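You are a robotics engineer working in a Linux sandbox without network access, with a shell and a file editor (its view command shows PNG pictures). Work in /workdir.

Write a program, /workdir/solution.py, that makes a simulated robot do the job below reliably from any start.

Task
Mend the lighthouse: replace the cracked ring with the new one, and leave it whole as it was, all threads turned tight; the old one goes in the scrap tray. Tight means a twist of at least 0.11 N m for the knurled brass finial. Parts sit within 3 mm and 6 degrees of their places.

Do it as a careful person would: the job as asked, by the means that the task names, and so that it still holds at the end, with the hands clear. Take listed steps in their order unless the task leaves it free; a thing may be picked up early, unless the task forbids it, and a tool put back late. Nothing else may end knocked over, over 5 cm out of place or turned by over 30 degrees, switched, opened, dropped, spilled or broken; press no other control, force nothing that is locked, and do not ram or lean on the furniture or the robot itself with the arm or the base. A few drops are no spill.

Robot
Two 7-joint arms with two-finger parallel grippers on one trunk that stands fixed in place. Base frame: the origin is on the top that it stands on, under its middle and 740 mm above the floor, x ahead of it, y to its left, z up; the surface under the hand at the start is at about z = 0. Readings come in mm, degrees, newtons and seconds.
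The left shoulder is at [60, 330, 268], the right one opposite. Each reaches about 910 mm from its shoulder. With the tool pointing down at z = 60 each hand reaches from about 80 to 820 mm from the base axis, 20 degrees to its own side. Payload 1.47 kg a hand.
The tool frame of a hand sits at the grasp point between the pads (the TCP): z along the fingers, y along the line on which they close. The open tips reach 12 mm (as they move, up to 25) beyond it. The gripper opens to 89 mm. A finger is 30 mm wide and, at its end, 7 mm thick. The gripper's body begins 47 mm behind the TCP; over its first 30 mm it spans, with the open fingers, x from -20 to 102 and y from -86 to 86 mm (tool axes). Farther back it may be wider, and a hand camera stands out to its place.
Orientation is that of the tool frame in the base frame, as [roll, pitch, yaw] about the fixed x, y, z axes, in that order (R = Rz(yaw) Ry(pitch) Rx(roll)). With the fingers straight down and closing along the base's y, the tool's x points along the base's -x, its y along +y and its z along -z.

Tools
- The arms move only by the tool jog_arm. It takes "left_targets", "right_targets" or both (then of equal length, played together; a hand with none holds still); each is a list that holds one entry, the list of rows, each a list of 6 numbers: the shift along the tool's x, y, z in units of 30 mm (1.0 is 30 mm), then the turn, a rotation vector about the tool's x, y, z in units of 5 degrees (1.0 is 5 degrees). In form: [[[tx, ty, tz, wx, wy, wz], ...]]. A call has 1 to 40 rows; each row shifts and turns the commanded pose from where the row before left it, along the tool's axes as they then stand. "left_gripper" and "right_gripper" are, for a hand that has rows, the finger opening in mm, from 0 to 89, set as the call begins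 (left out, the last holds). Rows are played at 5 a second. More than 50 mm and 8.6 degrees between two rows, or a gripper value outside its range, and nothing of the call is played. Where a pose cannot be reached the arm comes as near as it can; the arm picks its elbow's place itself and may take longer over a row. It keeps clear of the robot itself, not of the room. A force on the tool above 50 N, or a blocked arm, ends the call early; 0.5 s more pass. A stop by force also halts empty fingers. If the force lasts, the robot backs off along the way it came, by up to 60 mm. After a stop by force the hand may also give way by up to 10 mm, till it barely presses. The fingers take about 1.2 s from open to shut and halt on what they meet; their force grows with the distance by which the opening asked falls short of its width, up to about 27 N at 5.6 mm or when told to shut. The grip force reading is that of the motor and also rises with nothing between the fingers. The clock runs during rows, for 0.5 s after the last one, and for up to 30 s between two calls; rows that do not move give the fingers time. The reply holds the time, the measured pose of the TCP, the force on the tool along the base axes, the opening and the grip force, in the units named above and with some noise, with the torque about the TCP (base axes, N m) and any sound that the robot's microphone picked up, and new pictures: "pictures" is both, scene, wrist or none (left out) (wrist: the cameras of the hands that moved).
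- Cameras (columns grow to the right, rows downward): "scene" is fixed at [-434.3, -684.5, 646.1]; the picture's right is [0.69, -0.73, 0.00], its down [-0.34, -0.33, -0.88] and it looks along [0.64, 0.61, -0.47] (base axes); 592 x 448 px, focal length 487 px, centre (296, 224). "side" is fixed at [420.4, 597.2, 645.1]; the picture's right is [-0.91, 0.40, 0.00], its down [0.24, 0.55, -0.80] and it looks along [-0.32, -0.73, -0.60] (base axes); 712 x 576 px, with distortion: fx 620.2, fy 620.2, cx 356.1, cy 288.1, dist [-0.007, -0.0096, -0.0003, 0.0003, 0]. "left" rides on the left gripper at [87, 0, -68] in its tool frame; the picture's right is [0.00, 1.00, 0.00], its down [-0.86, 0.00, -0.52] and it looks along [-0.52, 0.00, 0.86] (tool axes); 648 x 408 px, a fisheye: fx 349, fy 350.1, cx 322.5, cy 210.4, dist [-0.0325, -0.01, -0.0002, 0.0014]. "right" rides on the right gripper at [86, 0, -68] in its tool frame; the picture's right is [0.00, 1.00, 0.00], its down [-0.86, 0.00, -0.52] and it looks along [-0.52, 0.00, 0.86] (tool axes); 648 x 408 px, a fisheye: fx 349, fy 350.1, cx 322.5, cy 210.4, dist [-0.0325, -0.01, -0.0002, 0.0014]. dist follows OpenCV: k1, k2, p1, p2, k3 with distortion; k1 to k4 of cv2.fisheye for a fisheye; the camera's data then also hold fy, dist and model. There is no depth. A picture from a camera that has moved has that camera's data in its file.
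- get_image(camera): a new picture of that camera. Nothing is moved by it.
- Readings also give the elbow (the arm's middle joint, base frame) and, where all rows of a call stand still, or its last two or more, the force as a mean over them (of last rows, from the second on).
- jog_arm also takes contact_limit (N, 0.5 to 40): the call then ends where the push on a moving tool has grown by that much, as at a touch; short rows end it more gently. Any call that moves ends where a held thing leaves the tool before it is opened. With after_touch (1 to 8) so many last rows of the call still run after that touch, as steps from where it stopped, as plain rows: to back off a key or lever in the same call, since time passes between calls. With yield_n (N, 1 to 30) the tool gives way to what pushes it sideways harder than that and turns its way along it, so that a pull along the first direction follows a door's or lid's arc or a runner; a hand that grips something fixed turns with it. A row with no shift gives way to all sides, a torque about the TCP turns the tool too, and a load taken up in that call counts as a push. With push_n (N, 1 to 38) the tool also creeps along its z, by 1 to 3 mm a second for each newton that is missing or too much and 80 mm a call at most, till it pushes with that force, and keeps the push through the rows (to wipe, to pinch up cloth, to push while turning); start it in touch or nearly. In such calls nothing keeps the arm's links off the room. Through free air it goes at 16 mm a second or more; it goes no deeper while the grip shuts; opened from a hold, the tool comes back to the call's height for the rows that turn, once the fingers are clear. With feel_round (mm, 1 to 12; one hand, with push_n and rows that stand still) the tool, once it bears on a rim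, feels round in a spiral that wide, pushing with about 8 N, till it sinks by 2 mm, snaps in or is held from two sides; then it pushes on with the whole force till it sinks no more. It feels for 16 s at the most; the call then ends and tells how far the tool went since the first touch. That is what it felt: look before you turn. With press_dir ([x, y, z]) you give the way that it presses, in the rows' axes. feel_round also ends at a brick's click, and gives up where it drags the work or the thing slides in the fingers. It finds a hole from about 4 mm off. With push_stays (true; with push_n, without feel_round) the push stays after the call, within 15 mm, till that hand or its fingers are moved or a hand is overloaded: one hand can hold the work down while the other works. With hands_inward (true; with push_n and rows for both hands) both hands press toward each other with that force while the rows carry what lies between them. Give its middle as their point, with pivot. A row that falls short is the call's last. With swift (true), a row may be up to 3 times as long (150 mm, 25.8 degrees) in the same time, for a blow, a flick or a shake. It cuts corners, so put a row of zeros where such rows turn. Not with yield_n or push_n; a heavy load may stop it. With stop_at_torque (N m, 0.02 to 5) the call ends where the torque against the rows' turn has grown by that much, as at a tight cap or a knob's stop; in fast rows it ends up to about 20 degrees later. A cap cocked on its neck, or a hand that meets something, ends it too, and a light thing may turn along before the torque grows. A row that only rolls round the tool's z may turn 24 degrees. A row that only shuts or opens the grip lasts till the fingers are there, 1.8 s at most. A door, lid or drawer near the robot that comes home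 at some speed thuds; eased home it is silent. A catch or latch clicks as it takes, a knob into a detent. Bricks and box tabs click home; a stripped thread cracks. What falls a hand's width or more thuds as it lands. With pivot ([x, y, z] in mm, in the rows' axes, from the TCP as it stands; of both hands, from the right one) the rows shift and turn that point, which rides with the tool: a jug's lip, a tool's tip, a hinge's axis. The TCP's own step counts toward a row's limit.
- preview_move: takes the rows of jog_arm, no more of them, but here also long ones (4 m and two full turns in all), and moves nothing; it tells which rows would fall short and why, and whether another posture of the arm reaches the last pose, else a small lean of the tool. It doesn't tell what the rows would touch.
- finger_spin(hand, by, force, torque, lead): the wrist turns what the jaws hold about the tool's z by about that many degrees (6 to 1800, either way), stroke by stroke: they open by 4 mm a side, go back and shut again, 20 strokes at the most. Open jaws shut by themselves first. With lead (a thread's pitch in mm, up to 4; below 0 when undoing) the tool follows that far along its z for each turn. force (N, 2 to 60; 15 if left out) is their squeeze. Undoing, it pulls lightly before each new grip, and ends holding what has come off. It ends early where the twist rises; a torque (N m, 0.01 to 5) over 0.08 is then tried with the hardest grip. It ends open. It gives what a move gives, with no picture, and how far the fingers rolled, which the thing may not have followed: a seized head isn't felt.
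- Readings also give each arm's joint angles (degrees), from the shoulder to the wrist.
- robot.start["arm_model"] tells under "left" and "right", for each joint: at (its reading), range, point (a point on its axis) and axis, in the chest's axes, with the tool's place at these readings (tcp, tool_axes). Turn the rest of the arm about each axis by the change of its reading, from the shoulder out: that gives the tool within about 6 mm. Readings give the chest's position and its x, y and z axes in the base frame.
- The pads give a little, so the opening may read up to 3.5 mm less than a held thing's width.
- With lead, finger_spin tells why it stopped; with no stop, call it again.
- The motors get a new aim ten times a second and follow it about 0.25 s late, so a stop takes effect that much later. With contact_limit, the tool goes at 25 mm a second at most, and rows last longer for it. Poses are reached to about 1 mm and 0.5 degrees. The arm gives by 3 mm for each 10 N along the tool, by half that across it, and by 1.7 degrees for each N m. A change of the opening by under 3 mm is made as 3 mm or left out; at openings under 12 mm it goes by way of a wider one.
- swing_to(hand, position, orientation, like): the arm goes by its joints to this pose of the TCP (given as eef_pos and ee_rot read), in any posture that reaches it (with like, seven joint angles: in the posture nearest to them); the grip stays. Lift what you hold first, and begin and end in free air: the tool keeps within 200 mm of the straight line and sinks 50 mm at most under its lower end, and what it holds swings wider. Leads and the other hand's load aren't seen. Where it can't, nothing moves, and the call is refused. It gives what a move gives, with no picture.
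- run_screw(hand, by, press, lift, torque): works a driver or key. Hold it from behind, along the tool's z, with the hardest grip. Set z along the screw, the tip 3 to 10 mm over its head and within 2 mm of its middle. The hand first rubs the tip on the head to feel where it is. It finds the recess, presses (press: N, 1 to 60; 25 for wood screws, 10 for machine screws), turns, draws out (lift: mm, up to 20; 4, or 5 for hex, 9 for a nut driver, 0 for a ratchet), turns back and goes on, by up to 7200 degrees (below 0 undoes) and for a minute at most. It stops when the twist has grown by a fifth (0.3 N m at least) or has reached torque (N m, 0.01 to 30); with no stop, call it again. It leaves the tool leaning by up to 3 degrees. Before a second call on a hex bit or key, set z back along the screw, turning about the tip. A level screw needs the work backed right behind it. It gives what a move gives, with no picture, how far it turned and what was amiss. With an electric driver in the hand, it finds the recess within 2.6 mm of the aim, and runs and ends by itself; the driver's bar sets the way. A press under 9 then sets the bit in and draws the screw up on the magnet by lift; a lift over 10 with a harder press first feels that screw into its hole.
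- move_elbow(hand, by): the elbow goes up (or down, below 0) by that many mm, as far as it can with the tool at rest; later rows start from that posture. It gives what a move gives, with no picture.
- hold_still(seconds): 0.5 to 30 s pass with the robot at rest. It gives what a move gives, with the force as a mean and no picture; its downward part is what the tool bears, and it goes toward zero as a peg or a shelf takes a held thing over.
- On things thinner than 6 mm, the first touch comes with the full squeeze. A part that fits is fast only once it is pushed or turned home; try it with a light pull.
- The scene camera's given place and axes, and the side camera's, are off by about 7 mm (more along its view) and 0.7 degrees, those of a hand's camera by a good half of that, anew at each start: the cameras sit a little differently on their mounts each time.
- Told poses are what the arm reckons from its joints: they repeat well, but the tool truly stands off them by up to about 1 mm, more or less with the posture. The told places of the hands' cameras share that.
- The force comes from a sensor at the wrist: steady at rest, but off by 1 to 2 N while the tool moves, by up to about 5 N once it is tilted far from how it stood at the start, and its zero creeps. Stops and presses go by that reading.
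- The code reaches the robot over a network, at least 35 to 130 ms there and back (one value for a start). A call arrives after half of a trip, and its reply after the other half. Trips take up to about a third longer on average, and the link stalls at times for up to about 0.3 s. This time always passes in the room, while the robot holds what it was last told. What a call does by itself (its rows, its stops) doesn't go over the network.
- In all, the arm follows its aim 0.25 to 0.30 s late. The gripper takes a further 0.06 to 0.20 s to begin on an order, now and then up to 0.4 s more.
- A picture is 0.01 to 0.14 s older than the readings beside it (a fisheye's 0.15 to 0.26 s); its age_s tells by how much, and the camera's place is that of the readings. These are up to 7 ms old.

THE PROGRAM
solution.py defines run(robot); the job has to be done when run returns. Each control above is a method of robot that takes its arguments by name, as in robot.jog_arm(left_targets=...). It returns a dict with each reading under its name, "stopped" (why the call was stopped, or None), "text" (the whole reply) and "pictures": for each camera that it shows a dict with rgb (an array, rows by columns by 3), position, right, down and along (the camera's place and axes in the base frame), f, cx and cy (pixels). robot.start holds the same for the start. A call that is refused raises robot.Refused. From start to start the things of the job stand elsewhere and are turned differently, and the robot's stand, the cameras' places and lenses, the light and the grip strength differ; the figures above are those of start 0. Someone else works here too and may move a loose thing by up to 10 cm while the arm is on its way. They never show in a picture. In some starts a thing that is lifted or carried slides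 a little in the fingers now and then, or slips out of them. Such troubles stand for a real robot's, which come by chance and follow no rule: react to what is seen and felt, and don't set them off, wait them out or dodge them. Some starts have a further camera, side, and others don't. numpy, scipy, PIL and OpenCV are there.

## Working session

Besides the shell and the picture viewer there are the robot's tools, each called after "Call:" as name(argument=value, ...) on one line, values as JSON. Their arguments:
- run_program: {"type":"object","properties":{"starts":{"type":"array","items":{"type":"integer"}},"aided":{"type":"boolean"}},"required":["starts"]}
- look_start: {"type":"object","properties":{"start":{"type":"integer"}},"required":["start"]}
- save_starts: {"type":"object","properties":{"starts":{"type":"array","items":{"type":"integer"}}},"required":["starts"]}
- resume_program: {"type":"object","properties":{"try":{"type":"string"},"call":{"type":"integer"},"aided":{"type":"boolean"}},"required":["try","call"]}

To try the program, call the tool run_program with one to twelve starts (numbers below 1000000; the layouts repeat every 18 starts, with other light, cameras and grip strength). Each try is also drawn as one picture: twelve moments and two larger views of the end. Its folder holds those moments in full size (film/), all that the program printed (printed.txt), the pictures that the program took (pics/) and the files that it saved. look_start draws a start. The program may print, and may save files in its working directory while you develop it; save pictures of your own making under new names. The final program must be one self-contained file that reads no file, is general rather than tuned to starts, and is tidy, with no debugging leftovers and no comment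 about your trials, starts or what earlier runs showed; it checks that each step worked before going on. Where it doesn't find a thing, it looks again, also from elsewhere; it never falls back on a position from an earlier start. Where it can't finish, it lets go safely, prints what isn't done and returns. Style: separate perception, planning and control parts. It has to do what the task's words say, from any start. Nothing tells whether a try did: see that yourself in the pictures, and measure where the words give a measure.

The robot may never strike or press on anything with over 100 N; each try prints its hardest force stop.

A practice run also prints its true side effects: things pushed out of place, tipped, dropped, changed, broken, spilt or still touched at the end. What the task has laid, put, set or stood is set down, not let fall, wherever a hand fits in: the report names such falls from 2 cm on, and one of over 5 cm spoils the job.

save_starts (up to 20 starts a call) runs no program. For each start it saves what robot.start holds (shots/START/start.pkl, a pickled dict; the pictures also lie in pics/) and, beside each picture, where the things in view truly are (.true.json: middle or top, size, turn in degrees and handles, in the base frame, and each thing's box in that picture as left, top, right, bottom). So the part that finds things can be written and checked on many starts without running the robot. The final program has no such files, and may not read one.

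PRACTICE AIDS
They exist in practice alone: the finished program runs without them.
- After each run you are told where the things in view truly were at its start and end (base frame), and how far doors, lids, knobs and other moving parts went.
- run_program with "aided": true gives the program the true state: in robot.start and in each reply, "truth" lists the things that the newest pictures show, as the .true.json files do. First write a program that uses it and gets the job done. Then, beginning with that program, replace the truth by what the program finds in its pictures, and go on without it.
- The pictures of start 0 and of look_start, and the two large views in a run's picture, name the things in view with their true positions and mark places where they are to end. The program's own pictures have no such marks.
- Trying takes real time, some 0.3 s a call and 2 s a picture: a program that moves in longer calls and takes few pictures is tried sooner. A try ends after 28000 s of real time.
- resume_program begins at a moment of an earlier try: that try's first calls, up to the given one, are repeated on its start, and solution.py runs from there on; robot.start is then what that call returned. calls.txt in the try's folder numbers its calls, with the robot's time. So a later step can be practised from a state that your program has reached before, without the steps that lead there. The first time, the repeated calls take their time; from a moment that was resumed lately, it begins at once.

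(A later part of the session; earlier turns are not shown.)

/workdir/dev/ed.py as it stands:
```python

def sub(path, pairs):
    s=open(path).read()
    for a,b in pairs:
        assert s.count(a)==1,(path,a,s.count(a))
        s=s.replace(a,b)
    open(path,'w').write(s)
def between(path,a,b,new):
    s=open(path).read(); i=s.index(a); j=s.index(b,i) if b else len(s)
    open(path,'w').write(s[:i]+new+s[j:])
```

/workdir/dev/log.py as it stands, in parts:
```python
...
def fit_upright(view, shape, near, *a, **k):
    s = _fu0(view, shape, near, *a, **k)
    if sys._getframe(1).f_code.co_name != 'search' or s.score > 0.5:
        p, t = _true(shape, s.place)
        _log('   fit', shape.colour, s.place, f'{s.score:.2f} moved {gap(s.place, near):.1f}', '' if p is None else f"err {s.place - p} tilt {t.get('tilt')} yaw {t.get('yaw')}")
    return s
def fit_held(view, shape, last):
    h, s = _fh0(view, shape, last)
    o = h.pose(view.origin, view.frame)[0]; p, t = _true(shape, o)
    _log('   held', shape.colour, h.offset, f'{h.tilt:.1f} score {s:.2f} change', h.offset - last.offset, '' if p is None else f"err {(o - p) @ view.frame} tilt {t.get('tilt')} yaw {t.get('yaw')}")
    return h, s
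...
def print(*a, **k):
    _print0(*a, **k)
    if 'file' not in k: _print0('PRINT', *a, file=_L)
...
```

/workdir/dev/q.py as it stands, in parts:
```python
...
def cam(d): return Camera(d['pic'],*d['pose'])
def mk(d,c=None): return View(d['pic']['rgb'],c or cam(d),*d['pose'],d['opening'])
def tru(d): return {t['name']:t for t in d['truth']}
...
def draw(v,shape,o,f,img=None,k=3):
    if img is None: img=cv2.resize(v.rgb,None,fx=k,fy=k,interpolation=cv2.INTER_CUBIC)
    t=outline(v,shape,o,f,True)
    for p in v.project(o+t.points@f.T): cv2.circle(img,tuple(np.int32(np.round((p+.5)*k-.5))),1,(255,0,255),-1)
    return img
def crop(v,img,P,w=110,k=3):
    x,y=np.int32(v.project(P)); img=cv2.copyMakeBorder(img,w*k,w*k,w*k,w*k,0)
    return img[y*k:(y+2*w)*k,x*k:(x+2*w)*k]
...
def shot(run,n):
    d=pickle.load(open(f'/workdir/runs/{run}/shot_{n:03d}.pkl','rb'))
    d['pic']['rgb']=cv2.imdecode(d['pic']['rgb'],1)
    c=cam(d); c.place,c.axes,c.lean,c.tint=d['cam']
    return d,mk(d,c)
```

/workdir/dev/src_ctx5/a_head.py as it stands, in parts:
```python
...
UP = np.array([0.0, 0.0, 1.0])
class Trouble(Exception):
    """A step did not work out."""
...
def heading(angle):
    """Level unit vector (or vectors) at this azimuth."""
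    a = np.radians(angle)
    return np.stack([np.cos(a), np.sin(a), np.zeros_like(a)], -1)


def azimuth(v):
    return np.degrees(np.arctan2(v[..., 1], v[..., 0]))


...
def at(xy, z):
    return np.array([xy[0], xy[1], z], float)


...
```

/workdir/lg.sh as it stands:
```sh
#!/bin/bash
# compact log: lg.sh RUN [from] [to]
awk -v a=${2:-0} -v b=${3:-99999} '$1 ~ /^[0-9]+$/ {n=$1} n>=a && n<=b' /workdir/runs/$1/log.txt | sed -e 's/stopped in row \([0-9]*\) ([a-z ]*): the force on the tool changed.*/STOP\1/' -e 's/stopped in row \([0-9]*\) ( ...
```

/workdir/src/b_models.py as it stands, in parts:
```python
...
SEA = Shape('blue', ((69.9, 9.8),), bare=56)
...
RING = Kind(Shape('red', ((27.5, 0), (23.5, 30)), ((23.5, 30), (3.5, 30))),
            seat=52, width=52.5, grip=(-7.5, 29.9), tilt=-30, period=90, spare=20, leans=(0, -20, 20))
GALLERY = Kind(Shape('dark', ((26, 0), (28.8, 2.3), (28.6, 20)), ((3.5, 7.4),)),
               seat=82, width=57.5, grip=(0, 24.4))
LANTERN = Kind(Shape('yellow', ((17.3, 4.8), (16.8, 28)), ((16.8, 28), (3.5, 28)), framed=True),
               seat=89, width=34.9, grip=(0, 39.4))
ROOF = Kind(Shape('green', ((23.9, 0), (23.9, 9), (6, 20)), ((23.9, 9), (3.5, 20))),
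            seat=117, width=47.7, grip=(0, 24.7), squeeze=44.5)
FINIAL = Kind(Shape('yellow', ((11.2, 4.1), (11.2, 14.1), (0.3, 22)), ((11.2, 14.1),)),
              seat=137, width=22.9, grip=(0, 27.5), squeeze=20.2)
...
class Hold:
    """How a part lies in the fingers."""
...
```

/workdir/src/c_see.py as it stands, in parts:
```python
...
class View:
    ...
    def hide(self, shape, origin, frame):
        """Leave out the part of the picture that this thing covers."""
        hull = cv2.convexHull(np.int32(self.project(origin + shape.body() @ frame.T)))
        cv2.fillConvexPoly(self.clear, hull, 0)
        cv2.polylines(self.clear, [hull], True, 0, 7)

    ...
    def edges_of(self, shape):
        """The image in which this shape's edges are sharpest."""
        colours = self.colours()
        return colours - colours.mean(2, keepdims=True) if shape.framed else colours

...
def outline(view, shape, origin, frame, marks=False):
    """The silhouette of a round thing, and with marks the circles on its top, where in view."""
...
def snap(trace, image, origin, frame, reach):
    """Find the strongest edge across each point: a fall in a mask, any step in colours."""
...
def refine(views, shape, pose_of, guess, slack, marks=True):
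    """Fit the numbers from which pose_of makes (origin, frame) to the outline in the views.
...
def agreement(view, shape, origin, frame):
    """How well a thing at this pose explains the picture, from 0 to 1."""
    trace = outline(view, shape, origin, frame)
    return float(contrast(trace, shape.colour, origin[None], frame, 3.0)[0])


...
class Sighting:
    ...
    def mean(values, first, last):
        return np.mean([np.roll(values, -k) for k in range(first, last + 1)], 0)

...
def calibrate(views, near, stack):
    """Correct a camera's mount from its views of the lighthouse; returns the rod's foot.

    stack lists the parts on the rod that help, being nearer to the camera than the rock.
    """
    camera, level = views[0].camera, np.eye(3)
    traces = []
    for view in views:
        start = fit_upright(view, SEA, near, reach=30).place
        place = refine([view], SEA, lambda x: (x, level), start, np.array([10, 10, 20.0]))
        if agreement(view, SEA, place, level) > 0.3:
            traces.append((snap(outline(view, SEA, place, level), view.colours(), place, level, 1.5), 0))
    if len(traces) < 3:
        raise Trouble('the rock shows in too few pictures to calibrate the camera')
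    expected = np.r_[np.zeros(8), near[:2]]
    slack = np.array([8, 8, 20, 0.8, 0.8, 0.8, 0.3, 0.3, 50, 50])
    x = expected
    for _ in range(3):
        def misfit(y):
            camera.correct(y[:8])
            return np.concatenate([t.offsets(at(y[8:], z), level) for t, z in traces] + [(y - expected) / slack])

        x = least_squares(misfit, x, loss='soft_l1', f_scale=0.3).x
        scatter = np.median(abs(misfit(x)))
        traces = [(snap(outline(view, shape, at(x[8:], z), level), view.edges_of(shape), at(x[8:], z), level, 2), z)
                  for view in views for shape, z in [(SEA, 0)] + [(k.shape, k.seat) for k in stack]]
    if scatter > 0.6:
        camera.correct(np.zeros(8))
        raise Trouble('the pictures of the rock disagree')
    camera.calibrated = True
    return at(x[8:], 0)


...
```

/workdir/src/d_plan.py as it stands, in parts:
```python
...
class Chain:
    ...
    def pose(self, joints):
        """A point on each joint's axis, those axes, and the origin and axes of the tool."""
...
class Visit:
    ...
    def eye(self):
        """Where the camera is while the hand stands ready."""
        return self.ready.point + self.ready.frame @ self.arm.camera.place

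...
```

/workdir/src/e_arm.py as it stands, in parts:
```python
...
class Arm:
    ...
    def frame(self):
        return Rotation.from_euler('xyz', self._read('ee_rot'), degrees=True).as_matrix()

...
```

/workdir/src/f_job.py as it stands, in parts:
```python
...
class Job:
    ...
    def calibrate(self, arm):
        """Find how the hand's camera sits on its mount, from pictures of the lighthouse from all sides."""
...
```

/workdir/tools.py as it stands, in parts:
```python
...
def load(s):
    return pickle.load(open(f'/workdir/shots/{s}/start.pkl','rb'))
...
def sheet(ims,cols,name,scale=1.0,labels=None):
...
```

```bash
cd /workdir && W=190 ./lg.sh 029_start120 185 290
```

```text
185 363.1 l go<trim [138.8,14.9,36.5] [-0.1,-35.0] F [0.0,-0.3,-0.7] T 0.02 op 72.0 0.0 E [6,-36] 
186 364.9 l set_fingers<take [138.9,14.9,36.5] [-0.1,-35.0] F [0.2,-0.2,-0.4] T 0.03 op 50.7 27.9 E [6,-36] 
187 366.6 l go<come_out [140.4,14.6,142.3] [0.0,-35.0] F [-0.2,0.2,-0.6] T 0.02 op 50.7 27.5 E [-24,53] 
   plan best<park 135 0.1s ['l [310. -20.] roll -40 tilt 0 sw 0.0 c 7.0+0.0'] 0
189 372.6 l go<travel [310.0,-20.2,142.1] [0.2,-94.7] F [-0.1,0.0,-0.5] T 0.02 op 50.7 27.3 E [29,-40] 
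PIC 26 look<set_down
   held red [ 0.1 -0.2 37.2] 1.1 score 0.96 change [ 0.  -0.2  0.7] err [-3.8 -0.2 -0. ] tilt 0 yaw 148.0
192 375.0 l go<trim [309.8,-23.4,141.7] [0.9,-94.6] F [-0.3,-0.1,-0.5] T 0.02 op 50.7 27.5 E [30,-43] 
193 380.0 l feel<go_in [309.9,-19.4,42.9] [1.1,-94.1] F [-0.1,0.0,-0.4] T 0.01 op 50.7 27.7 E [52,-102] 
194 382.1 l feel<set_down [309.7,-20.3,37.0] [1.5,-94.1] F [-0.3,0.0,-0.3] T 0.01 op 50.7 28.2 E [52,-107] STOP8
195 383.1 l wait<relieve<set_down [309.7,-20.3,37.0] [1.5,-94.1] F [-0.2,0.2,-0.6] T 0.02 op 50.7 27.7 E [52,-107] 
196 384.5 l set_fingers<let_go<set_down [309.7,-20.3,37.0] [1.5,-94.5] F [0.3,0.0,0.2] T 0.02 op 68.4 0.0 E [52,-107] 
197 386.0 l go<come_out [309.5,-21.8,143.2] [1.5,-94.6] F [0.1,0.2,-0.1] T 0.02 op 68.4 0.1 E [29,-44] 
PIC 27 look<set_down
   fit red [309.7 -21.7   0. ] 0.90 moved 2.3 err [0.7 2.3 0. ] tilt 0 yaw 148.0
   plan pick 2215 0.2s ['l [310. -22.] roll -40 tilt -30 sw 0.0 c 0.7+0.0','l [ 190. -100.] roll -50 tilt -30 sw 0.0 c 0.3+0.0'] 0
   plan best<lookout<read_windows 60 0.1s ['l [310. -22.] roll -80 tilt 0 sw 0.0 c 1.0+0.0'] 0
203 393.4 l go<travel [284.8,-46.9,130.0] [-0.1,-134.3] F [-0.1,0.1,0.3] T 0.02 op 88.8 0.0 E [30,-54] 
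PIC 28 look<read_windows
   fit red [310.4 -22.4   0. ] 0.93 moved 1.0 err [1.4 1.6 0. ] tilt 0 yaw 148.0
   windows 58.300973035541304 0.587 0.0
   windows 58.300973035541304 0.587 0.0
   plan pick 2214 0.2s ['l [310. -22.] roll -30 tilt -30 sw 0.0 c 0.7+0.0','l [ 190. -100.] roll -70 tilt -30 sw 0.0 c 0.5+0.0'] 0
208 398.5 l go<travel [305.5,38.0,120.3] [-30.1,-84.9] F [0.0,0.2,-0.2] T 0.05 op 72.9 0.1 E [3,44] 
PIC 29 look<take
   fit red [309.5 -21.7   0. ] 0.76 moved 1.1 err [0.5 2.3 0. ] tilt 0 yaw 148.0
211 404.8 l feel<go_in [308.1,-13.4,30.1] [-30.1,-84.6] F [-0.4,-0.1,0.0] T 0.08 op 72.9 0.0 E [40,-101] 
PIC 30 look<take
   fit red [309.3 -20.9   0. ] 0.82 moved 0.9 err [0.3 3.1 0. ] tilt 0 yaw 148.0
214 407.1 l go<trim [309.7,-12.6,29.2] [-30.1,-84.6] F [-0.1,0.1,-0.3] T 0.05 op 72.9 0.1 E [41,-102] 
215 408.3 l go<trim [308.3,-12.0,30.1] [-29.6,-84.6] F [-0.3,0.2,-0.3] T 0.06 op 72.9 0.0 E [40,-101] 
216 410.4 l set_fingers<take [308.4,-11.9,30.1] [-29.6,-84.7] F [0.0,0.3,-0.2] T 0.06 op 51.3 27.5 E [40,-101] 
217 412.5 l go<come_out [303.3,38.9,120.2] [-29.9,-84.3] F [0.0,0.4,-1.0] T 0.05 op 51.3 27.3 E [4,48] 
   plan best<put 3 0.1s ['l [ 190. -100.] roll -69 tilt -30 sw 0.0 c 0.5+0.7'] 0
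219 418.0 l go<travel [197.7,-94.8,199.1] [-29.9,-142.4] F [-0.2,-0.1,-0.8] T 0.05 op 49.5 23.0 E [17,-22] 
PIC 31 look<aim<thread_on
   held red [-8.5 -0.1 39. ] -26.6 score 0.84 change [-1.5 -0.1  8.4] err [-3.4 -0.8  1.3] tilt 2 yaw 90.0
   fit blue [ 189.8 -100.     0. ] 0.89 moved 0.6 err [-0.2 -0.   0. ] tilt 0 yaw -90.0
222 420.4 l go<aim [197.7,-94.7,209.2] [-26.4,-142.5] F [-0.3,0.2,-0.7] T 0.07 op 49.5 22.4 E [15,-17] 
PIC 32 look<aim<thread_on
   held red [-8.6 -0.1 39.1] -26.6 score 0.83 change [-0.1  0.   0.1] err [-4.  -0.9  0.1] tilt 2 yaw 90.0
   fit blue [ 190.1 -100.4    0. ] 0.97 moved 0.4 err [ 0.1 -0.4  0. ] tilt 0 yaw -90.0
225 422.7 l go<trim [197.3,-94.1,189.8] [-26.7,-142.3] F [-0.2,0.3,-1.2] T 0.06 op 49.5 22.7 E [18,-25] 
226 425.2 l feel<slide [197.9,-94.2,182.5] [-26.7,-142.3] F [-0.5,0.4,-0.5] T 0.06 op 49.5 23.3 E [18,-28] STOP10
227 426.2 l wait<relieve<slide<thread_on [197.9,-94.3,182.5] [-26.7,-142.3] F [-0.2,0.1,-0.5] T 0.05 op 49.5 22.0 E [18,-28] 
228 427.5 l feel<slide [197.8,-94.1,182.5] [-26.8,-142.7] F [-0.5,0.1,0.2] T 0.05 op 49.5 22.5 E [18,-26] STOP3
229 428.5 l wait<relieve<slide<thread_on [197.9,-94.2,182.5] [-26.8,-142.7] F [-0.4,-0.1,-0.1] T 0.04 op 49.5 22.4 E [18,-26] 
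230 429.6 l wait<relieve<come_out<thread_on [197.9,-94.2,182.5] [-26.8,-142.7] F [-0.5,0.0,-0.2] T 0.04 op 49.5 22.3 E [18,-26] 
231 431.7 l feel<slide [197.0,-93.7,208.8] [-26.7,-142.3] F [-0.3,0.2,-1.3] T 0.06 op 49.5 22.6 E [14,-17] 
PIC 33 look<aim<thread_on
   held red [-8.7 -0.1 39.1] -26.8 score 0.83 change [-0.1  0.  -0. ] err [-4.1 -0.8  0.4] tilt 1 yaw 90.0
   fit blue [ 189.7 -100.     0. ] 0.97 moved 0.6 err [-0.3 -0.   0. ] tilt 0 yaw -90.0
234 434.1 l go<trim [197.1,-94.4,190.1] [-26.8,-142.7] F [-0.7,0.2,-1.0] T 0.07 op 49.5 22.1 E [16,-25] 
235 436.7 l feel<slide [197.4,-94.7,182.5] [-26.9,-142.7] F [-0.1,0.5,0.3] T 0.07 op 49.5 22.7 E [19,-28] STOP10
236 437.7 l wait<relieve<slide<thread_on [197.4,-94.7,182.5] [-26.8,-142.7] F [-0.2,0.5,0.0] T 0.07 op 49.5 22.7 E [19,-29] 
237 439.0 l feel<slide [197.5,-94.9,182.6] [-26.8,-142.3] F [-0.4,0.2,-0.2] T 0.07 op 49.5 22.1 E [18,-30] STOP4
238 440.0 l wait<relieve<slide<thread_on [197.6,-94.8,182.6] [-26.8,-142.3] F [-0.4,0.2,-0.6] T 0.07 op 49.5 23.2 E [18,-30] 
239 441.1 l wait<relieve<come_out<thread_on [197.6,-94.8,182.6] [-26.8,-142.3] F [-0.3,0.5,-0.5] T 0.07 op 49.5 22.4 E [18,-30] 
240 443.2 l feel<slide [197.7,-94.7,208.8] [-26.8,-142.7] F [-0.1,0.1,-1.4] T 0.04 op 49.5 22.4 E [14,-18] 
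241 444.4 l go<trim [199.3,-93.5,189.6] [-26.7,-142.4] F [0.0,0.2,-1.0] T 0.04 op 49.5 22.8 E [17,-26] 
242 447.1 l feel<slide [199.7,-93.5,181.4] [-26.8,-142.7] F [0.0,0.7,-0.6] T 0.05 op 49.5 22.4 E [18,-29] STOP10
243 448.1 l wait<relieve<slide<thread_on [199.6,-93.8,181.6] [-26.8,-142.7] F [-0.4,0.6,-0.5] T 0.07 op 49.5 23.5 E [18,-29] 
244 449.4 l feel<slide [200.3,-93.4,180.9] [-27.1,-142.5] F [0.1,0.9,-0.3] T 0.04 op 49.5 21.9 E [20,-30] STOP4
245 450.4 l wait<relieve<slide<thread_on [198.9,-93.8,181.8] [-26.9,-142.5] F [0.9,-0.1,0.3] T 0.04 op 49.5 22.3 E [18,-28] 
246 451.6 l relieve<slide<thread_on [198.9,-93.6,181.7] [-26.9,-142.5] F [0.3,0.3,-0.3] T 0.04 op 49.5 22.4 E [19,-30] 
247 452.6 l wait<relieve<come_out<thread_on [199.0,-93.6,181.7] [-26.9,-142.5] F [0.4,0.1,-0.5] T 0.03 op 49.5 22.3 E [19,-30] 
248 454.8 l feel<slide [199.2,-94.0,207.8] [-27.0,-142.5] F [-0.3,0.0,-1.4] T 0.04 op 49.5 22.3 E [14,-19] 
249 456.0 l go<trim [198.8,-91.7,190.4] [-27.0,-142.5] F [-0.1,0.0,-0.9] T 0.04 op 49.5 21.9 E [17,-23] 
250 457.2 l go<trim [198.3,-92.9,189.8] [-26.6,-142.7] F [-0.2,0.1,-1.1] T 0.05 op 49.5 21.7 E [17,-23] 
251 459.9 l feel<slide [199.6,-92.5,180.6] [-26.5,-142.3] F [1.4,-0.2,-1.7] T 0.05 op 49.5 22.4 E [18,-30] STOP11
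252 460.9 l wait<relieve<slide<thread_on [199.5,-92.4,180.6] [-26.5,-142.3] F [2.6,-0.6,-1.3] T 0.07 op 49.5 22.6 E [19,-29] 
253 462.1 l relieve<slide<thread_on [199.5,-92.4,180.6] [-26.5,-142.3] F [2.5,-0.6,-1.3] T 0.07 op 49.5 22.5 E [19,-29] 
254 463.3 l relieve<slide<thread_on [199.6,-92.5,180.5] [-26.5,-142.4] F [1.0,-0.2,-0.8] T 0.03 op 49.5 22.3 E [19,-29] 
255 465.7 l feel<slide [199.4,-92.8,172.7] [-26.2,-142.5] F [0.1,0.3,-1.2] T 0.06 op 49.5 22.2 E [19,-32] 
256 467.6 l feel<slide [200.0,-92.5,150.5] [-26.2,-142.5] F [1.6,1.6,-0.8] T 0.06 op 49.5 22.6 E [24,-43] STOP7
257 468.6 l wait<relieve<slide<thread_on [200.1,-92.6,150.6] [-26.2,-142.5] F [2.1,1.8,-1.3] T 0.05 op 49.5 22.4 E [24,-43] 
258 469.8 l relieve<slide<thread_on [200.1,-92.6,150.6] [-26.2,-142.5] F [2.2,1.8,-1.3] T 0.04 op 49.5 22.5 E [24,-43] 
259 470.9 l relieve<slide<thread_on [200.1,-92.7,150.6] [-26.2,-142.6] F [0.7,0.6,-0.6] T 0.04 op 49.5 22.6 E [24,-43] 
260 476.3 l feel<slide [200.0,-92.2,96.5] [-26.2,-142.5] F [0.1,0.3,-1.1] T 0.06 op 49.5 22.5 E [36,-76] 
261 478.7 l feel<slide [200.4,-92.6,89.0] [-26.7,-142.4] F [-0.2,0.0,-0.4] T 0.05 op 49.2 22.1 E [39,-81] STOP9
262 479.7 l wait<relieve<slide<thread_on [200.4,-92.7,89.0] [-26.7,-142.4] F [-0.3,-0.1,-0.5] T 0.03 op 49.2 22.3 E [39,-81] 
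263 481.1 l feel<slide [200.4,-92.7,88.7] [-26.4,-142.7] F [0.0,-0.1,0.0] T 0.04 op 49.2 22.3 E [39,-80] STOP4
264 482.2 l wait<relieve<slide<thread_on [200.3,-92.6,88.7] [-26.4,-142.6] F [-0.1,-0.1,-0.2] T 0.04 op 49.2 21.8 E [39,-80] 
265 483.6 l feel<slide [200.4,-92.7,88.7] [-26.4,-142.7] F [-0.1,0.3,0.3] T 0.03 op 49.2 22.7 E [39,-80] STOP4
266 484.6 l wait<relieve<slide<thread_on [199.9,-92.4,88.7] [-26.4,-142.6] F [0.4,0.3,-0.1] T 0.03 op 49.2 22.7 E [38,-81] 
267 486.0 l set_fingers<let_go<thread_on [199.9,-92.4,88.7] [-26.4,-142.6] F [0.1,-0.1,-0.5] T 0.03 op 72.3 0.1 E [38,-81] 
268 487.8 l go<come_out [198.7,-92.3,208.7] [-26.7,-142.4] F [0.1,-0.3,-0.7] T 0.02 op 72.3 0.0 E [12,-18] 
PIC 34 look<thread_on
   fit blue [191.8 -99.2   0. ] 0.72 moved 2.3 err [1.8 0.8 0. ] tilt 0 yaw -90.0
   onrod red [190.  -99.7  50.7] 0.89 err [ 1.   0.3 -1.3] tilt 0 yaw 90.0
STEP 7 bring gallery rod after call 270
   plan pick 576 0.2s ['l [211.  77.] roll 0 tilt 0 sw 0.0 c 0.2+0.0','l [192. -99.] roll 20 tilt 0 sw 0.0 c 0.9+0.0'] 0
273 493.1 l go<travel [210.0,77.5,129.7] [-0.1,-59.2] F [0.2,-0.1,-0.1] T 0.02 op 72.3 0.0 E [-78,53] 
274 494.0 l lift_elbow<travel<take [210.0,77.3,129.7] [-0.2,-59.2] F [0.0,-0.3,-0.1] T 0.03 op 72.3 0.0 E [-78,53] 
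PIC 35 look<take
   fit dark [210.3  77.2   0. ] 0.72 moved 0.3 err [0.3 1.2 0. ] tilt 0 yaw -96.0
277 500.5 l feel<go_in [209.5,76.9,24.4] [-0.1,-59.2] F [-0.4,-0.2,-0.4] T 0.01 op 72.3 0.1 E [3,-26] 
PIC 36 look<take
   fit dark [208.8  78.8   0. ] 0.49 moved 2.2 err [-1.2  2.8  0. ] tilt 0 yaw -96.0
280 502.9 l go<trim [209.1,79.2,24.5] [0.2,-59.3] F [-0.2,-0.1,0.0] T 0.01 op 72.3 0.1 E [2,-26] 
281 504.4 l set_fingers<take [209.1,79.1,24.7] [0.2,-59.3] F [-0.1,0.1,0.2] T 0.02 op 57.6 27.3 E [2,-26] 
282 506.2 l go<come_out [210.8,77.9,129.5] [0.3,-59.3] F [-0.1,-0.2,-0.5] T 0.0 op 57.6 27.2 E [-77,52] 
   plan best<put 1 0.1s ['l [192. -99.] roll 20 tilt 0 sw 0.0 c 0.9+0.0'] 0
284 508.9 l go<travel [192.5,-99.6,193.8] [0.0,-53.3] F [0.1,-0.3,-0.3] T 0.02 op 57.6 27.7 E [7,-43] 
PIC 37 look<aim<thread_on
   held dark [-0.5 -0.2 25.8] 1.5 score 0.64 change [-0.7 -0.2  1.3] err [-3.4 -0.5  1. ] tilt 0 yaw -90.0
   fit blue [190.2 -99.6   0. ] 0.93 moved 1.7 err [0.2 0.4 0. ] tilt 0 yaw -90.0
287 511.3 l go<trim [190.4,-100.6,177.2] [1.3,-53.2] F [0.2,-0.1,-0.4] T 0.01 op 57.6 27.4 E [17,-51] 
288 513.5 l feel<slide [190.5,-100.8,170.8] [1.3,-53.2] F [0.1,-0.2,0.3] T 0.02 op 57.6 27.3 E [20,-53] STOP8
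289 514.5 l wait<relieve<slide<thread_on [190.3,-100.7,170.8] [1.3,-53.2] F [0.0,-0.3,0.0] T 0.01 op 57.6 27.5 E [20,-53] 
290 515.8 l feel<slide [190.4,-101.0,170.8] [1.3,-53.2] F [0.0,-0.3,0.3] T 0.02 op 57.6 27.4 E [20,-55] STOP4
```

```bash
cd /workdir && grep -n "PIC.*calibrate" runs/029_start120/log.txt; W=170 ./lg.sh 029_start120 13 36; cat dev/q10.py; ls dev
```

```text
24:PIC 3 look<calibrate<fetch<bring
26:PIC 4 look<calibrate<fetch<bring
28:PIC 5 look<calibrate<fetch<bring
30:PIC 6 look<calibrate<fetch<bring
32:PIC 7 look<calibrate<fetch<bring
18 25.1 l go<travel [189.7,-94.7,309.8] [-0.2,-72.7] F [0.0,0.0,0.1] T -0.01 op 88.8 0.1 E [-21,-24] 
PIC 3 look<calibrate
21 30.5 l go<travel [279.9,-50.6,199.9] [-0.1,26.7] F [-0.1,-0.3,0.0] T 0.0 op 88.8 0.1 E [-1,-38] 
PIC 4 look<calibrate
24 38.3 l go<travel [190.2,-95.5,199.4] [0.2,-163.1] F [0.0,-0.2,0.5] T -0.01 op 88.8 0.1 E [2,-39] 
PIC 5 look<calibrate
27 45.5 l go<travel [189.7,-95.6,199.4] [0.2,17.0] F [0.3,-0.1,-0.1] T -0.01 op 88.8 0.0 E [0,-40] 
PIC 6 look<calibrate
30 50.2 l go<travel [189.8,-95.9,199.6] [-0.2,-72.9] F [-0.1,-0.3,-0.2] T -0.01 op 88.8 0.1 E [1,-39] 
PIC 7 look<calibrate
   fit blue [189.4 -95.8   0. ] 0.76 moved 0.7 err [-0.6  4.2  0. ] tilt 0 yaw -90.0
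   fit blue [188.7 -99.5   0. ] 0.74 moved 4.2 err [-1.3  0.5  0. ] tilt 0 yaw -90.0
   fit blue [192.2 -99.8   0. ] 0.71 moved 4.8 err [2.2 0.2 0. ] tilt 0 yaw -90.0
   fit blue [ 187.8 -100.3    0. ] 0.68 moved 5.3 err [-2.2 -0.3  0. ] tilt 0 yaw -90.0
   fit blue [190.2 -97.7   0. ] 0.70 moved 2.2 err [0.2 2.3 0. ] tilt 0 yaw -90.0
33 55.6 l go<travel [190.0,-95.7,197.2] [0.0,-163.2] F [-0.2,-0.2,0.3] T -0.01 op 39.3 0.0 E [3,-40] 
PIC 8 look<take
   fit blue [ 190.3 -100.1    0. ] 0.76 moved 0.4 err [ 0.3 -0.1  0. ] tilt 0 yaw -90.0
   onrod yellow [193.1 -99.3 136.3] 0.94 err [ 3.1  0.7 -0.7] tilt 0 yaw -90.0
36 58.0 l go<trim [190.2,-100.1,197.2] [0.0,-163.2] F [0.4,-0.2,-0.1] T -0.01 op 39.3 0.1 E [6,-42] 
exec(open('/workdir/dev/q.py').read())
run=sys.argv[1]; ims=[]
for n in map(int,sys.argv[2:]):
    d,v=shot(run,n); print(n,d['tag'],v.white,v.origin)
    ims+= [v.rgb,paint(v)]
sheet(ims,2,'a',1.0)
base.py
cam3.pkl
col.py
e1.py
e10.py
e11.py
e12.py
e13.py
e14.py
e2.py
e20.py
e21.py
e3.py
e30.py
e4.py
e5.py
e6.py
e7.py
e8.py
e9.py
ed.py
k1.py
k2.py
log.py
m3.npy
p1.py
p2.py
p3.py
p4.py
p5.py
p6.py
q.py
q1.py
q10.py
q11.py
q2.py
q20.py
q21.py
q22.py
q3.py
q30.py
q4.py
q5.py
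q6.py
q7.py
q8.py
q9.py
src_ctx4
src_ctx5
stray.py
sum.py
x0.py
```

```bash
cd /workdir && cat > dev/q31.py <<'EOF'
exec(open('/workdir/dev/q.py').read())
run=sys.argv[1]; ims=[]
d9,v9=shot(run,int(sys.argv[-1])+1)
foot=at(tru(d9)['lighthouse rock']['centre'],0)
for n in map(int,sys.argv[2:]):
    d,v=shot(run,n); v.camera.place,v.camera.axes,v.camera.lean=v9.camera.place,v9.camera.axes,v9.camera.lean
    img=draw(v,SEA,foot,np.eye(3),k=2)
    for k in (ROOF,FINIAL): draw(v,k.shape,at(foot,k.seat),np.eye(3),img,k=2)
    ims.append(crop(v,img,at(foot,70),w=130,k=2))
c=v9.camera; print((c.place-c.told_place)@c.told_axes.T, Rotation.from_matrix(c.axes@c.told_axes.T).as_rotvec(degrees=True), Rotation.from_matrix(c.lean).as_rotvec(degrees=True))
sheet(ims,3,'a',1.0)
EOF
python3 dev/q31.py 029_start120 3 4 5 6 7
```

```text
[-0.94  4.73 -2.36] [-1.17 -0.3   0.07] [ 0.04 -0.07  0.  ]
```

View /workdir/v/a.png

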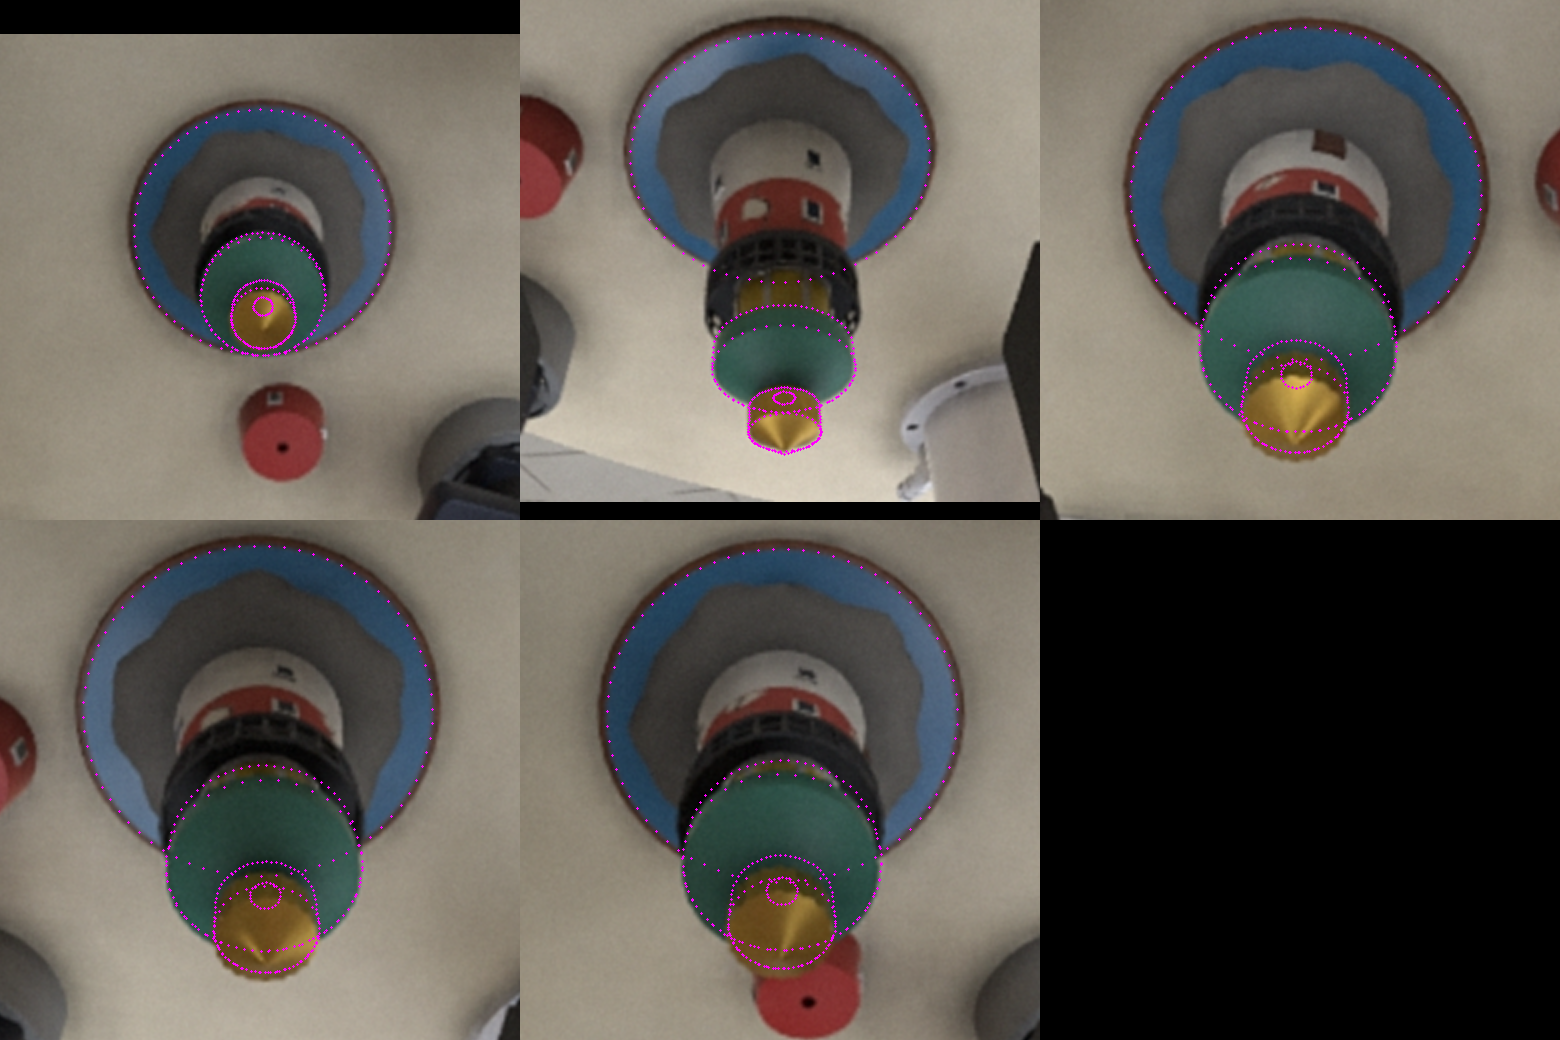

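```bash
cd /workdir && cat > dev/q32.py <<'EOF'
exec(open('/workdir/dev/q.py').read())
import re,os
from multiprocessing import Pool
K={'new ring':RING,'cracked ring':RING,'gallery':GALLERY,'lantern':LANTERN,'roof':ROOF,'finial':FINIAL}
TN={'gallery':'railed gallery','lantern':'lighthouse lantern','roof':'lighthouse roof','finial':'knurled brass finial'}
def sets(run):
    L=open(f'/workdir/runs/{run}/log.txt').read().split('\n'); out=[]; last=-9; step=0
    for l in L:
        if l.startswith('STEP'): step=int(l.split()[1])
        if l.startswith('PRINT'): last=-9
        if l.startswith('PIC') and 'calibrate' in l:
            n=int(l.split()[1])
            if n!=last+1: out.append((step,[]))
            out[-1][1].append(n); last=n
    return out
def one(a):
    run,step,ns=a
    ds=[shot(run,n) for n in ns]; d0=ds[0][0]; c=cam(d0); c.tint=ds[0][1].camera.tint
    views=[mk(d,c) for d,_ in ds]
    stack=[RING,GALLERY,LANTERN,ROOF,FINIAL][:max(6-step,0)] if step<=5 else [RING,GALLERY,LANTERN,ROOF,FINIAL][:step-6]
    rock=next(tru(d)['lighthouse rock'] for d,_ in ds if 'lighthouse rock' in tru(d))
    true=at(rock['centre'],0)
    try: foot=calibrate(views,true+[3,-3,0],stack[-2:] if FINIAL in stack else stack[-1:])
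    except Trouble as t: return f'{run} {step} {t}',None
    E=[];R=[]
    for f in sorted(glob.glob(f'/workdir/runs/{run}/shot_*.pkl')):
        d=pickle.load(open(f,'rb')); n=int(f[-7:-4])
        if d['side']!=d0['side'] or n<=ns[-1] or not d['part']: continue
        d,v=shot(run,n); v=mk(d,c); k=K[d['part']]; t=tru(d).get(TN.get(d['part'],d['part']))
        if not t: continue
        h,s=fit_held(v,k.shape,Hold(*d['hold'])); o,fr=h.pose(v.origin,v.frame); e=o+fr[:,2]*k.shape.height/2-np.array(t['centre'])
        az=azimuth(np.cross(UP,v.frame[:,1])); ax=np.array([heading(az),heading(az+90),UP])
        E.append(ax@e)
        if 'aim' in d['tag'] and 'lighthouse rock' in tru(d):
            v.hide(k.shape,o,fr); tr=at(tru(d)['lighthouse rock']['centre'],0)
            R.append(ax@(e-(fit_upright(v,SEA,tr).place-tr)))
    m=lambda X: np.mean(X,0).round(1) if len(X) else np.zeros(3)
    return f"{run} st{step} {d0['side'][0]} n{len(ns)} shift {((c.place-c.told_place)@c.told_axes.T).round(1)} rot {Rotation.from_matrix(c.axes@c.told_axes.T).as_rotvec(degrees=True).round(2)} foot {(foot-true)[:2].round(1)} held {m(E)} aim {m(R)[:2]} {len(R)}",(m(E),m(R) if len(R) else None)
if __name__=='__main__':
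    runs=sorted(os.path.basename(p) for r in sys.argv[1:] for p in glob.glob(f'/workdir/runs/{r}*') if os.path.exists(p+'/log.txt'))
    with Pool(2) as p: out=p.map(one,[(r,s,ns) for r in runs for s,ns in sets(r) if len(ns)>=4])
    if not os.environ.get('Q'):
        for t,_ in out: print(t)
    A=np.array([r[1][:2] for _,r in out if r and r[1] is not None]); print('aim rms',np.sqrt((A**2).mean(0)),'mean',A.mean(0),'max',abs(A).max(0),'failed',sum(r is None for _,r in out))
EOF
time python3 dev/q32.py 029
```

```text
029_start1 st1 l n5 shift [-3.1 -0.3 -1.5] rot [-0.43  0.13  0.17] foot [ 0.4 -0.1] held [ 0.1  0.4 -0.1] aim [-0.1  0.1] 5
029_start110 st1 r n5 shift [ 3.1  4.8 -9.1] rot [-0.55  0.13  0.  ] foot [1.7 0.1] held [-1.2 -0.1 -0.2] aim [-0.7  0.8] 6
029_start116 st1 r n5 shift [ 0.4  5.1 -2.6] rot [0.01 0.42 0.43] foot [ 1.5 -1.2] held [-0.7 -1.5 -0.2] aim [ 0.2 -0.5] 6
029_start116 st5 l n5 shift [-1.2 -1.9 -5.9] rot [ 0.06 -0.43  0.25] foot [0.4 0.1] held [-0.  -0.2 -1.2] aim [0. 0.] 0
029_start118 st1 r n4 shift [ 1.2 -0.9  4.4] rot [ 0.12 -0.12  0.09] foot [-0.1 -0.6] held [-0.3 -0.2  0.1] aim [ 0.2 -0.5] 5
029_start118 st5 l n5 shift [-2.1 -0.8  6.7] rot [ 0.36 -0.05 -0.32] foot [-0.  -0.4] held [ 0.3 -0.2  0.1] aim [0. 0.] 0
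029_start120 st1 l n5 shift [ 0.3  4.  -3.1] rot [-1.08 -0.38  0.08] foot [0.3 0.3] held [-3.6  0.5 -0.7] aim [-3.7  0.4] 11
029_start123 st1 l n5 shift [1.2 4.3 3.3] rot [ 0.06 -0.68 -0.02] foot [-0.  -0.1] held [-0.4  0.1 -0.1] aim [-0.2  0.2] 5
029_start124 st1 l n5 shift [ 0.2 -2.6 -6.3] rot [ 0.42 -0.37  0.36] foot [-0.1 -0.1] held [-0.3 -0.1 -0.2] aim [-0.4  0.3] 5
029_start125 st1 l n5 shift [-0.6  0.8 -1.1] rot [ 0.03 -0.03  0.16] foot [ 0.3 -0.1] held [-0.4  0.1 -0.1] aim [-0.9 -0.1] 5
029_start126 1 the pictures of the rock disagree
029_start126 st1 r n5 shift [-0.3  0.9  1.3] rot [ 0.19 -0.02  0.26] foot [ 0.2 -0. ] held [-0.1 -0.1 -0.1] aim [ 0.3 -0.2] 3
029_start126 st5 l n5 shift [-4.3  0.5 -3.9] rot [ 0.08 -0.14  0.14] foot [ 0.3 -0.4] held [-0.2  0.4 -0.6] aim [-0.9  0.9] 3
029_start127 st1 l n5 shift [-0.5  3.5 -1.5] rot [0.33 0.25 0.17] foot [-0.5 -0.2] held [-0.  -0.  -0.1] aim [0.1 0.7] 5
029_start128 st1 r n5 shift [2.6 0.3 3.8] rot [0.02 0.7  0.03] foot [ 2.1 -1. ] held [-0.9 -2.   0. ] aim [ 0.2 -0.9] 6
029_start129 st1 l n5 shift [ 3.6  0.8 -0.4] rot [-0.01  0.11  0.19] foot [-0.7  1.1] held [-1.3 -0.4  0.1] aim [-0.9 -0.1] 5
aim rms [1.14 0.53] mean [-0.52  0.08] max [3.7 0.9] failed 1
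real	0m15.291s
user	0m26.690s
sys	0m0.351s
```

```bash
cd /workdir && cat > /tmp/e2.py <<'EOF'
import sys; sys.path.insert(0,'/workdir/dev')
from ed import *
between('src/c_see.py',"    camera, level = views[0].camera, np.eye(3)\n    traces = []","    expected = np.r_[np.zeros(8)",'''    camera, level = views[0].camera, np.eye(3)
    things = [(SEA, 0)] + [(kind.shape, kind.seat) for kind in stack]
    traces = []
    for view in views:
        foot = fit_upright(view, SEA, near, reach=30).place
        for shape, z in things:
            start = fit_upright(view, shape, at(foot, z), reach=10).place
            place = refine([view], shape, lambda x: (x, level), start, np.array([10, 10, 10.0]))
            if agreement(view, shape, place, level) > 0.3:
                traces.append((snap(outline(view, shape, place, level), view.edges_of(shape), place, level, 1.5), z))
    if sum(z == 0 for _, z in traces) < 3:
        raise Trouble('the rock shows in too few pictures to calibrate the camera')
''')
sub('src/c_see.py',[("for view in views for shape, z in [(SEA, 0)] + [(k.shape, k.seat) for k in stack]]","for view in views for shape, z in things]")])
EOF
python3 /tmp/e2.py; time python3 dev/q32.py 029; Q=1 python3 dev/q32.py 026 027
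```

```text
029_start1 st1 l n5 shift [-3.1 -0.3 -1.5] rot [-0.43  0.13  0.17] foot [ 0.4 -0.1] held [ 0.1  0.4 -0.1] aim [-0.1  0.1] 5
029_start110 st1 r n5 shift [ 3.   2.4 -9.8] rot [-0.05  0.16 -0.18] foot [0.3 0.4] held [ 0.2  0.2 -0.1] aim [0.1 0. ] 6
029_start116 st1 r n5 shift [-2.1  4.5 -2.7] rot [ 0.13 -0.05  0.32] foot [ 0.1 -0.2] held [-0.4  0.1 -0.2] aim [-0.2  0.1] 6
029_start116 st5 l n5 shift [-1.1 -1.9 -5.9] rot [ 0.06 -0.42  0.27] foot [0.3 0.1] held [-0.  -0.2 -1.2] aim [0. 0.] 0
029_start118 st1 r n4 shift [ 1.  -1.3  4.4] rot [ 0.2  -0.15  0.04] foot [-0.1 -0.3] held [-0.1 -0.1  0.1] aim [ 0.2 -0.4] 5
029_start118 st5 l n5 shift [-2.1 -1.   6.6] rot [ 0.41 -0.05 -0.33] foot [-0.1 -0.4] held [ 0.4 -0.1  0.2] aim [0. 0.] 0
029_start120 st1 l n5 shift [ 1.  -1.2 -4.5] rot [ 0.04 -0.24  0.01] foot [0. 0.] held [-0.8  0.2 -1.1] aim [-1.2  0.2] 11
029_start123 st1 l n5 shift [1.3 4.2 3.2] rot [ 0.08 -0.65  0.  ] foot [-0.1 -0.2] held [-0.4 -0.  -0.1] aim [-0.1  0.2] 5
029_start124 st1 l n5 shift [ 0.2 -2.6 -6.3] rot [ 0.42 -0.37  0.35] foot [-0.1 -0.1] held [-0.4 -0.1 -0.2] aim [-0.4  0.3] 5
029_start125 st1 l n5 shift [-0.1  0.3 -1.4] rot [0.15 0.09 0.07] foot [-0.  -0.2] held [-0.1 -0.1  0. ] aim [-0.6 -0.1] 5
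029_start126 st1 r n5 shift [0.1 1.3 1.6] rot [ 0.19 -0.13  0.22] foot [0.3 0.1] held [-0.   0.1 -0.1] aim [ 0.3 -0.1] 3
029_start126 st1 r n5 shift [-0.3  0.9  1.2] rot [ 0.19 -0.02  0.26] foot [ 0.2 -0.1] held [-0.1 -0.1 -0.1] aim [ 0.3 -0.2] 3
029_start126 st5 l n5 shift [-4.5  0.1 -4.1] rot [ 0.17 -0.19  0.11] foot [ 0.4 -0.2] held [-0.1  0.5 -0.3] aim [-0.5  1. ] 3
029_start127 st1 l n5 shift [-0.4  3.4 -1.5] rot [0.35 0.27 0.19] foot [-0.5 -0.3] held [ 0.  -0.1 -0.1] aim [0.1 0.7] 5
029_start128 st1 r n5 shift [ 0.9 -0.7  3.6] rot [ 0.24  0.4  -0.15] foot [1.5 0.1] held [-0.2 -0.9 -0. ] aim [-0.1  0.1] 6
029_start129 st1 l n5 shift [ 2.9 -1.  -0.9] rot [ 0.4  -0.01  0.06] foot [0.3 0.3] held [-0.1  0.1  0.2] aim [-0.5 -0. ] 5
aim rms [0.44 0.37] mean [-0.19  0.14] max [1.2 1. ] failed 0
aim rms [0.34 0.98] mean [-0.12 -0.08] max [0.9 4.9] failed 0
real	0m21.352s
user	0m38.056s
sys	0m0.291s
```

```bash
cd /workdir && python3 dev/q32.py 026 027 | cut -c1-150; python3 dev/q31.py 029_start128 3 4 5 6 7
```

```text
026_start0 st1 r n4 shift [-1.3  0.1  8.1] rot [ 0.26  0.26 -0.23] foot [0.2 0.3] held [ 0.1 -0.4 -0.2] aim [-0.5  0.1] 5
026_start0 st5 l n4 shift [ 3.4 -2.3  5.3] rot [0.3  0.14 0.18] foot [-0.3  0.6] held [-0.1  0.3 -0.4] aim [0.9 0.2] 1
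026_start1 st1 l n4 shift [-2.8  0.  -0.9] rot [-0.53  0.22 -0.01] foot [ 0.5 -0.1] held [-0.3  0.3 -0.2] aim [-0.4 -0.3] 4
026_start10 st1 r n4 shift [0.2 1.8 6.7] rot [-0.06  0.65  0.19] foot [ 1.  -0.7] held [-0.5 -0.8 -0.1] aim [-0.2 -0. ] 5
026_start14 st1 l n4 shift [ 1.1 -0.5  1.3] rot [ 0.42 -0.21 -0.26] foot [-0.3 -0.1] held [-0.3 -0.2 -0. ] aim [-0.3 -0. ] 5
026_start15 st1 l n4 shift [2.2 1.6 0.1] rot [ 0.07 -0.23 -0.08] foot [-0.3 -0.1] held [-0.4 -0.  -0.2] aim [-0.4  0.4] 6
026_start16 st1 l n4 shift [ 1.  -3.   2.4] rot [ 0.35 -0.35 -0.02] foot [-0.1  0. ] held [-0.1 -0.  -0. ] aim [-0.2  0.1] 6
026_start17 st1 l n4 shift [-0.1  0.7  3.2] rot [ 0.08  0.04 -0.03] foot [0.8 0.3] held [-0.1  0.7 -0. ] aim [-0.2  0.3] 5
026_start2 st1 r n4 shift [0.6 0.4 2.4] rot [ 0.42 -0.17 -0.3 ] foot [0.3 0.1] held [-0.3 -0.3 -0.1] aim [-0.4  0.2] 5
026_start3 st1 l n4 shift [3.7 0.5 6.7] rot [ 0.   -0.45 -0.27] foot [-0.3  0.2] held [-0.2 -0.3  0.2] aim [0.1 0.1] 3
026_start3 st6 r n4 shift [-0.4  0.6  4.1] rot [ 0.16  0.   -0.07] foot [-0.5 -0.7] held [0.1 0.1 0.1] aim [-0.1  0.2] 2
026_start5 st1 l n4 shift [-3.3  4.1  4. ] rot [-0.43  0.03 -0.17] foot [-0.1  0.3] held [-0.4  0.2 -0.1] aim [-0.2  0.5] 5
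026_start6 st1 l n4 shift [ 0.4 -2.9 -0.2] rot [-0.02 -0.16  0.42] foot [-0.  0.] held [-0.4 -0.  -0.2] aim [-0.1  0.3] 4
026_start6 st5 r n4 shift [ 3.3 -1.8  3.4] rot [ 0.28 -0.15 -0.11] foot [0.7 0. ] held [ 0.2  0.1 -0.3] aim [0.1 0. ] 1
026_start8 st1 r n4 shift [-1.2 -1.6 10.1] rot [ 0.14 -0.03 -0.03] foot [ 0.2 -0.2] held [-0.  -0.2 -0. ] aim [-0.  -0.2] 5
026_start8 st5 l n4 shift [ 0.5 -4.8 -3.2] rot [-0.18 -0.67 -0.02] foot [0.9 0.3] held [-0.7  0.6 -0.6] aim [0. 0.] 0
027_start108 st1 r n4 shift [-1.  -1.4  0.3] rot [0.32 0.48 0.3 ] foot [ 0.4 -0.3] held [ 0.1 -0.3 -0.1] aim [ 0.3 -0. ] 4
027_start108 st5 l n4 shift [-2.2  5.9  1. ] rot [0.16 0.11 0.24] foot [ 1.  -0.1] held [0.  0.1 0.4] aim [0.3 0.5] 1
027_start109 st1 l n4 shift [0.5 1.9 3.5] rot [0.22 0.33 0.07] foot [-0.3  0.3] held [-0.7 -0.2 -0.1] aim [-0.2 -0.3] 6
027_start110 st1 r n4 shift [ 1.9  3.2 -9.1] rot [-0.15 -0.13  0.2 ] foot [0.3 0.6] held [-0.2 -0.2 -0.3] aim [-0.7  0.4] 6
027_start112 st1 l n4 shift [ 0.3 -0.9  0.2] rot [ 0.12 -0.1  -0.12] foot [ 0.2 -0.1] held [ 0.1 -0.  -0.3] aim [-0.2 -0.2] 5
027_start115 st1 l n4 shift [-1.1 -3.2 -1.5] rot [ 0.44 -0.17 -0.03] foot [0.4 0.3] held [-0.4  0.3 -0.3] aim [-0.  -0.1] 7
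027_start116 st1 r n4 shift [-1.5  5.2 -2.8] rot [0.04 0.12 0.04] foot [ 0.  -0.1] held [-0.5 -0.1 -0.5] aim [-0.  -0.4] 1
027_start116 st5 l n4 shift [-0.5 -2.3 -6.3] rot [ 0.17 -0.41  0.3 ] foot [-0.4  0.1] held [ 0.3  0.3 -0.1] aim [0. 0.] 0
027_start117 st1 l n4 shift [ 2.6 -1.6  7.1] rot [-0.14  0.65 -1.08] foot [-0.4 -1.3] held [ 0.5 -0.6 -0. ] aim [-0.2  0.2] 5
027_start118 st1 r n4 shift [2.1 0.2 5.7] rot [ 0.08  0.16 -0.59] foot [ 0.1 -0.2] held [-0.3  0.1  0. ] aim [0. 0.] 0
027_start118 st5 l n4 shift [-1.8 -1.6  6. ] rot [ 0.39 -0.17 -0.3 ] foot [-0.  -0.4] held [ 0.3  0.6 -0.6] aim [0. 0.] 0
027_start119 st1 l n4 shift [-1.4 -2.5  8.5] rot [ 0.36 -0.05  0.05] foot [ 0.4 -0.3] held [-0.1  0.2  0. ] aim [-0.4  0.1] 5
027_start120 st1 l n4 shift [ 5.6 -1.7 -4.4] rot [ 0.11  1.25 -2.61] foot [-0.1  0. ] held [-0.4  0.  -0.5] aim [-0.5 -4.9] 14
027_start121 st1 r n4 shift [ 5.5 -3.5  3.2] rot [ 0.16 -0.37 -0.2 ] foot [0.5 0.2] held [ 0.1  0.2 -0. ] aim [-0.1  0.6] 2
027_start121 st6 l n4 shift [-0.8  1.8 -6.9] rot [ 0.2  -0.29 -0.13] foot [ 0.1 -0.8] held [1.2 0.2 0. ] aim [0.4 0. ] 3
027_start123 st1 l n4 shift [1.1 4.4 3.5] rot [ 0.08 -0.69 -0.07] foot [-0.2  0.1] held [-0.2 -0.   0.1] aim [0. 0.] 0
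aim rms [0.34 0.98] mean [-0.12 -0.08] max [0.9 4.9] failed 0
[ 3.5  -0.99  3.47] [ 0.13  0.84 -0.05] [-0.31 -0.4   0.  ]
```

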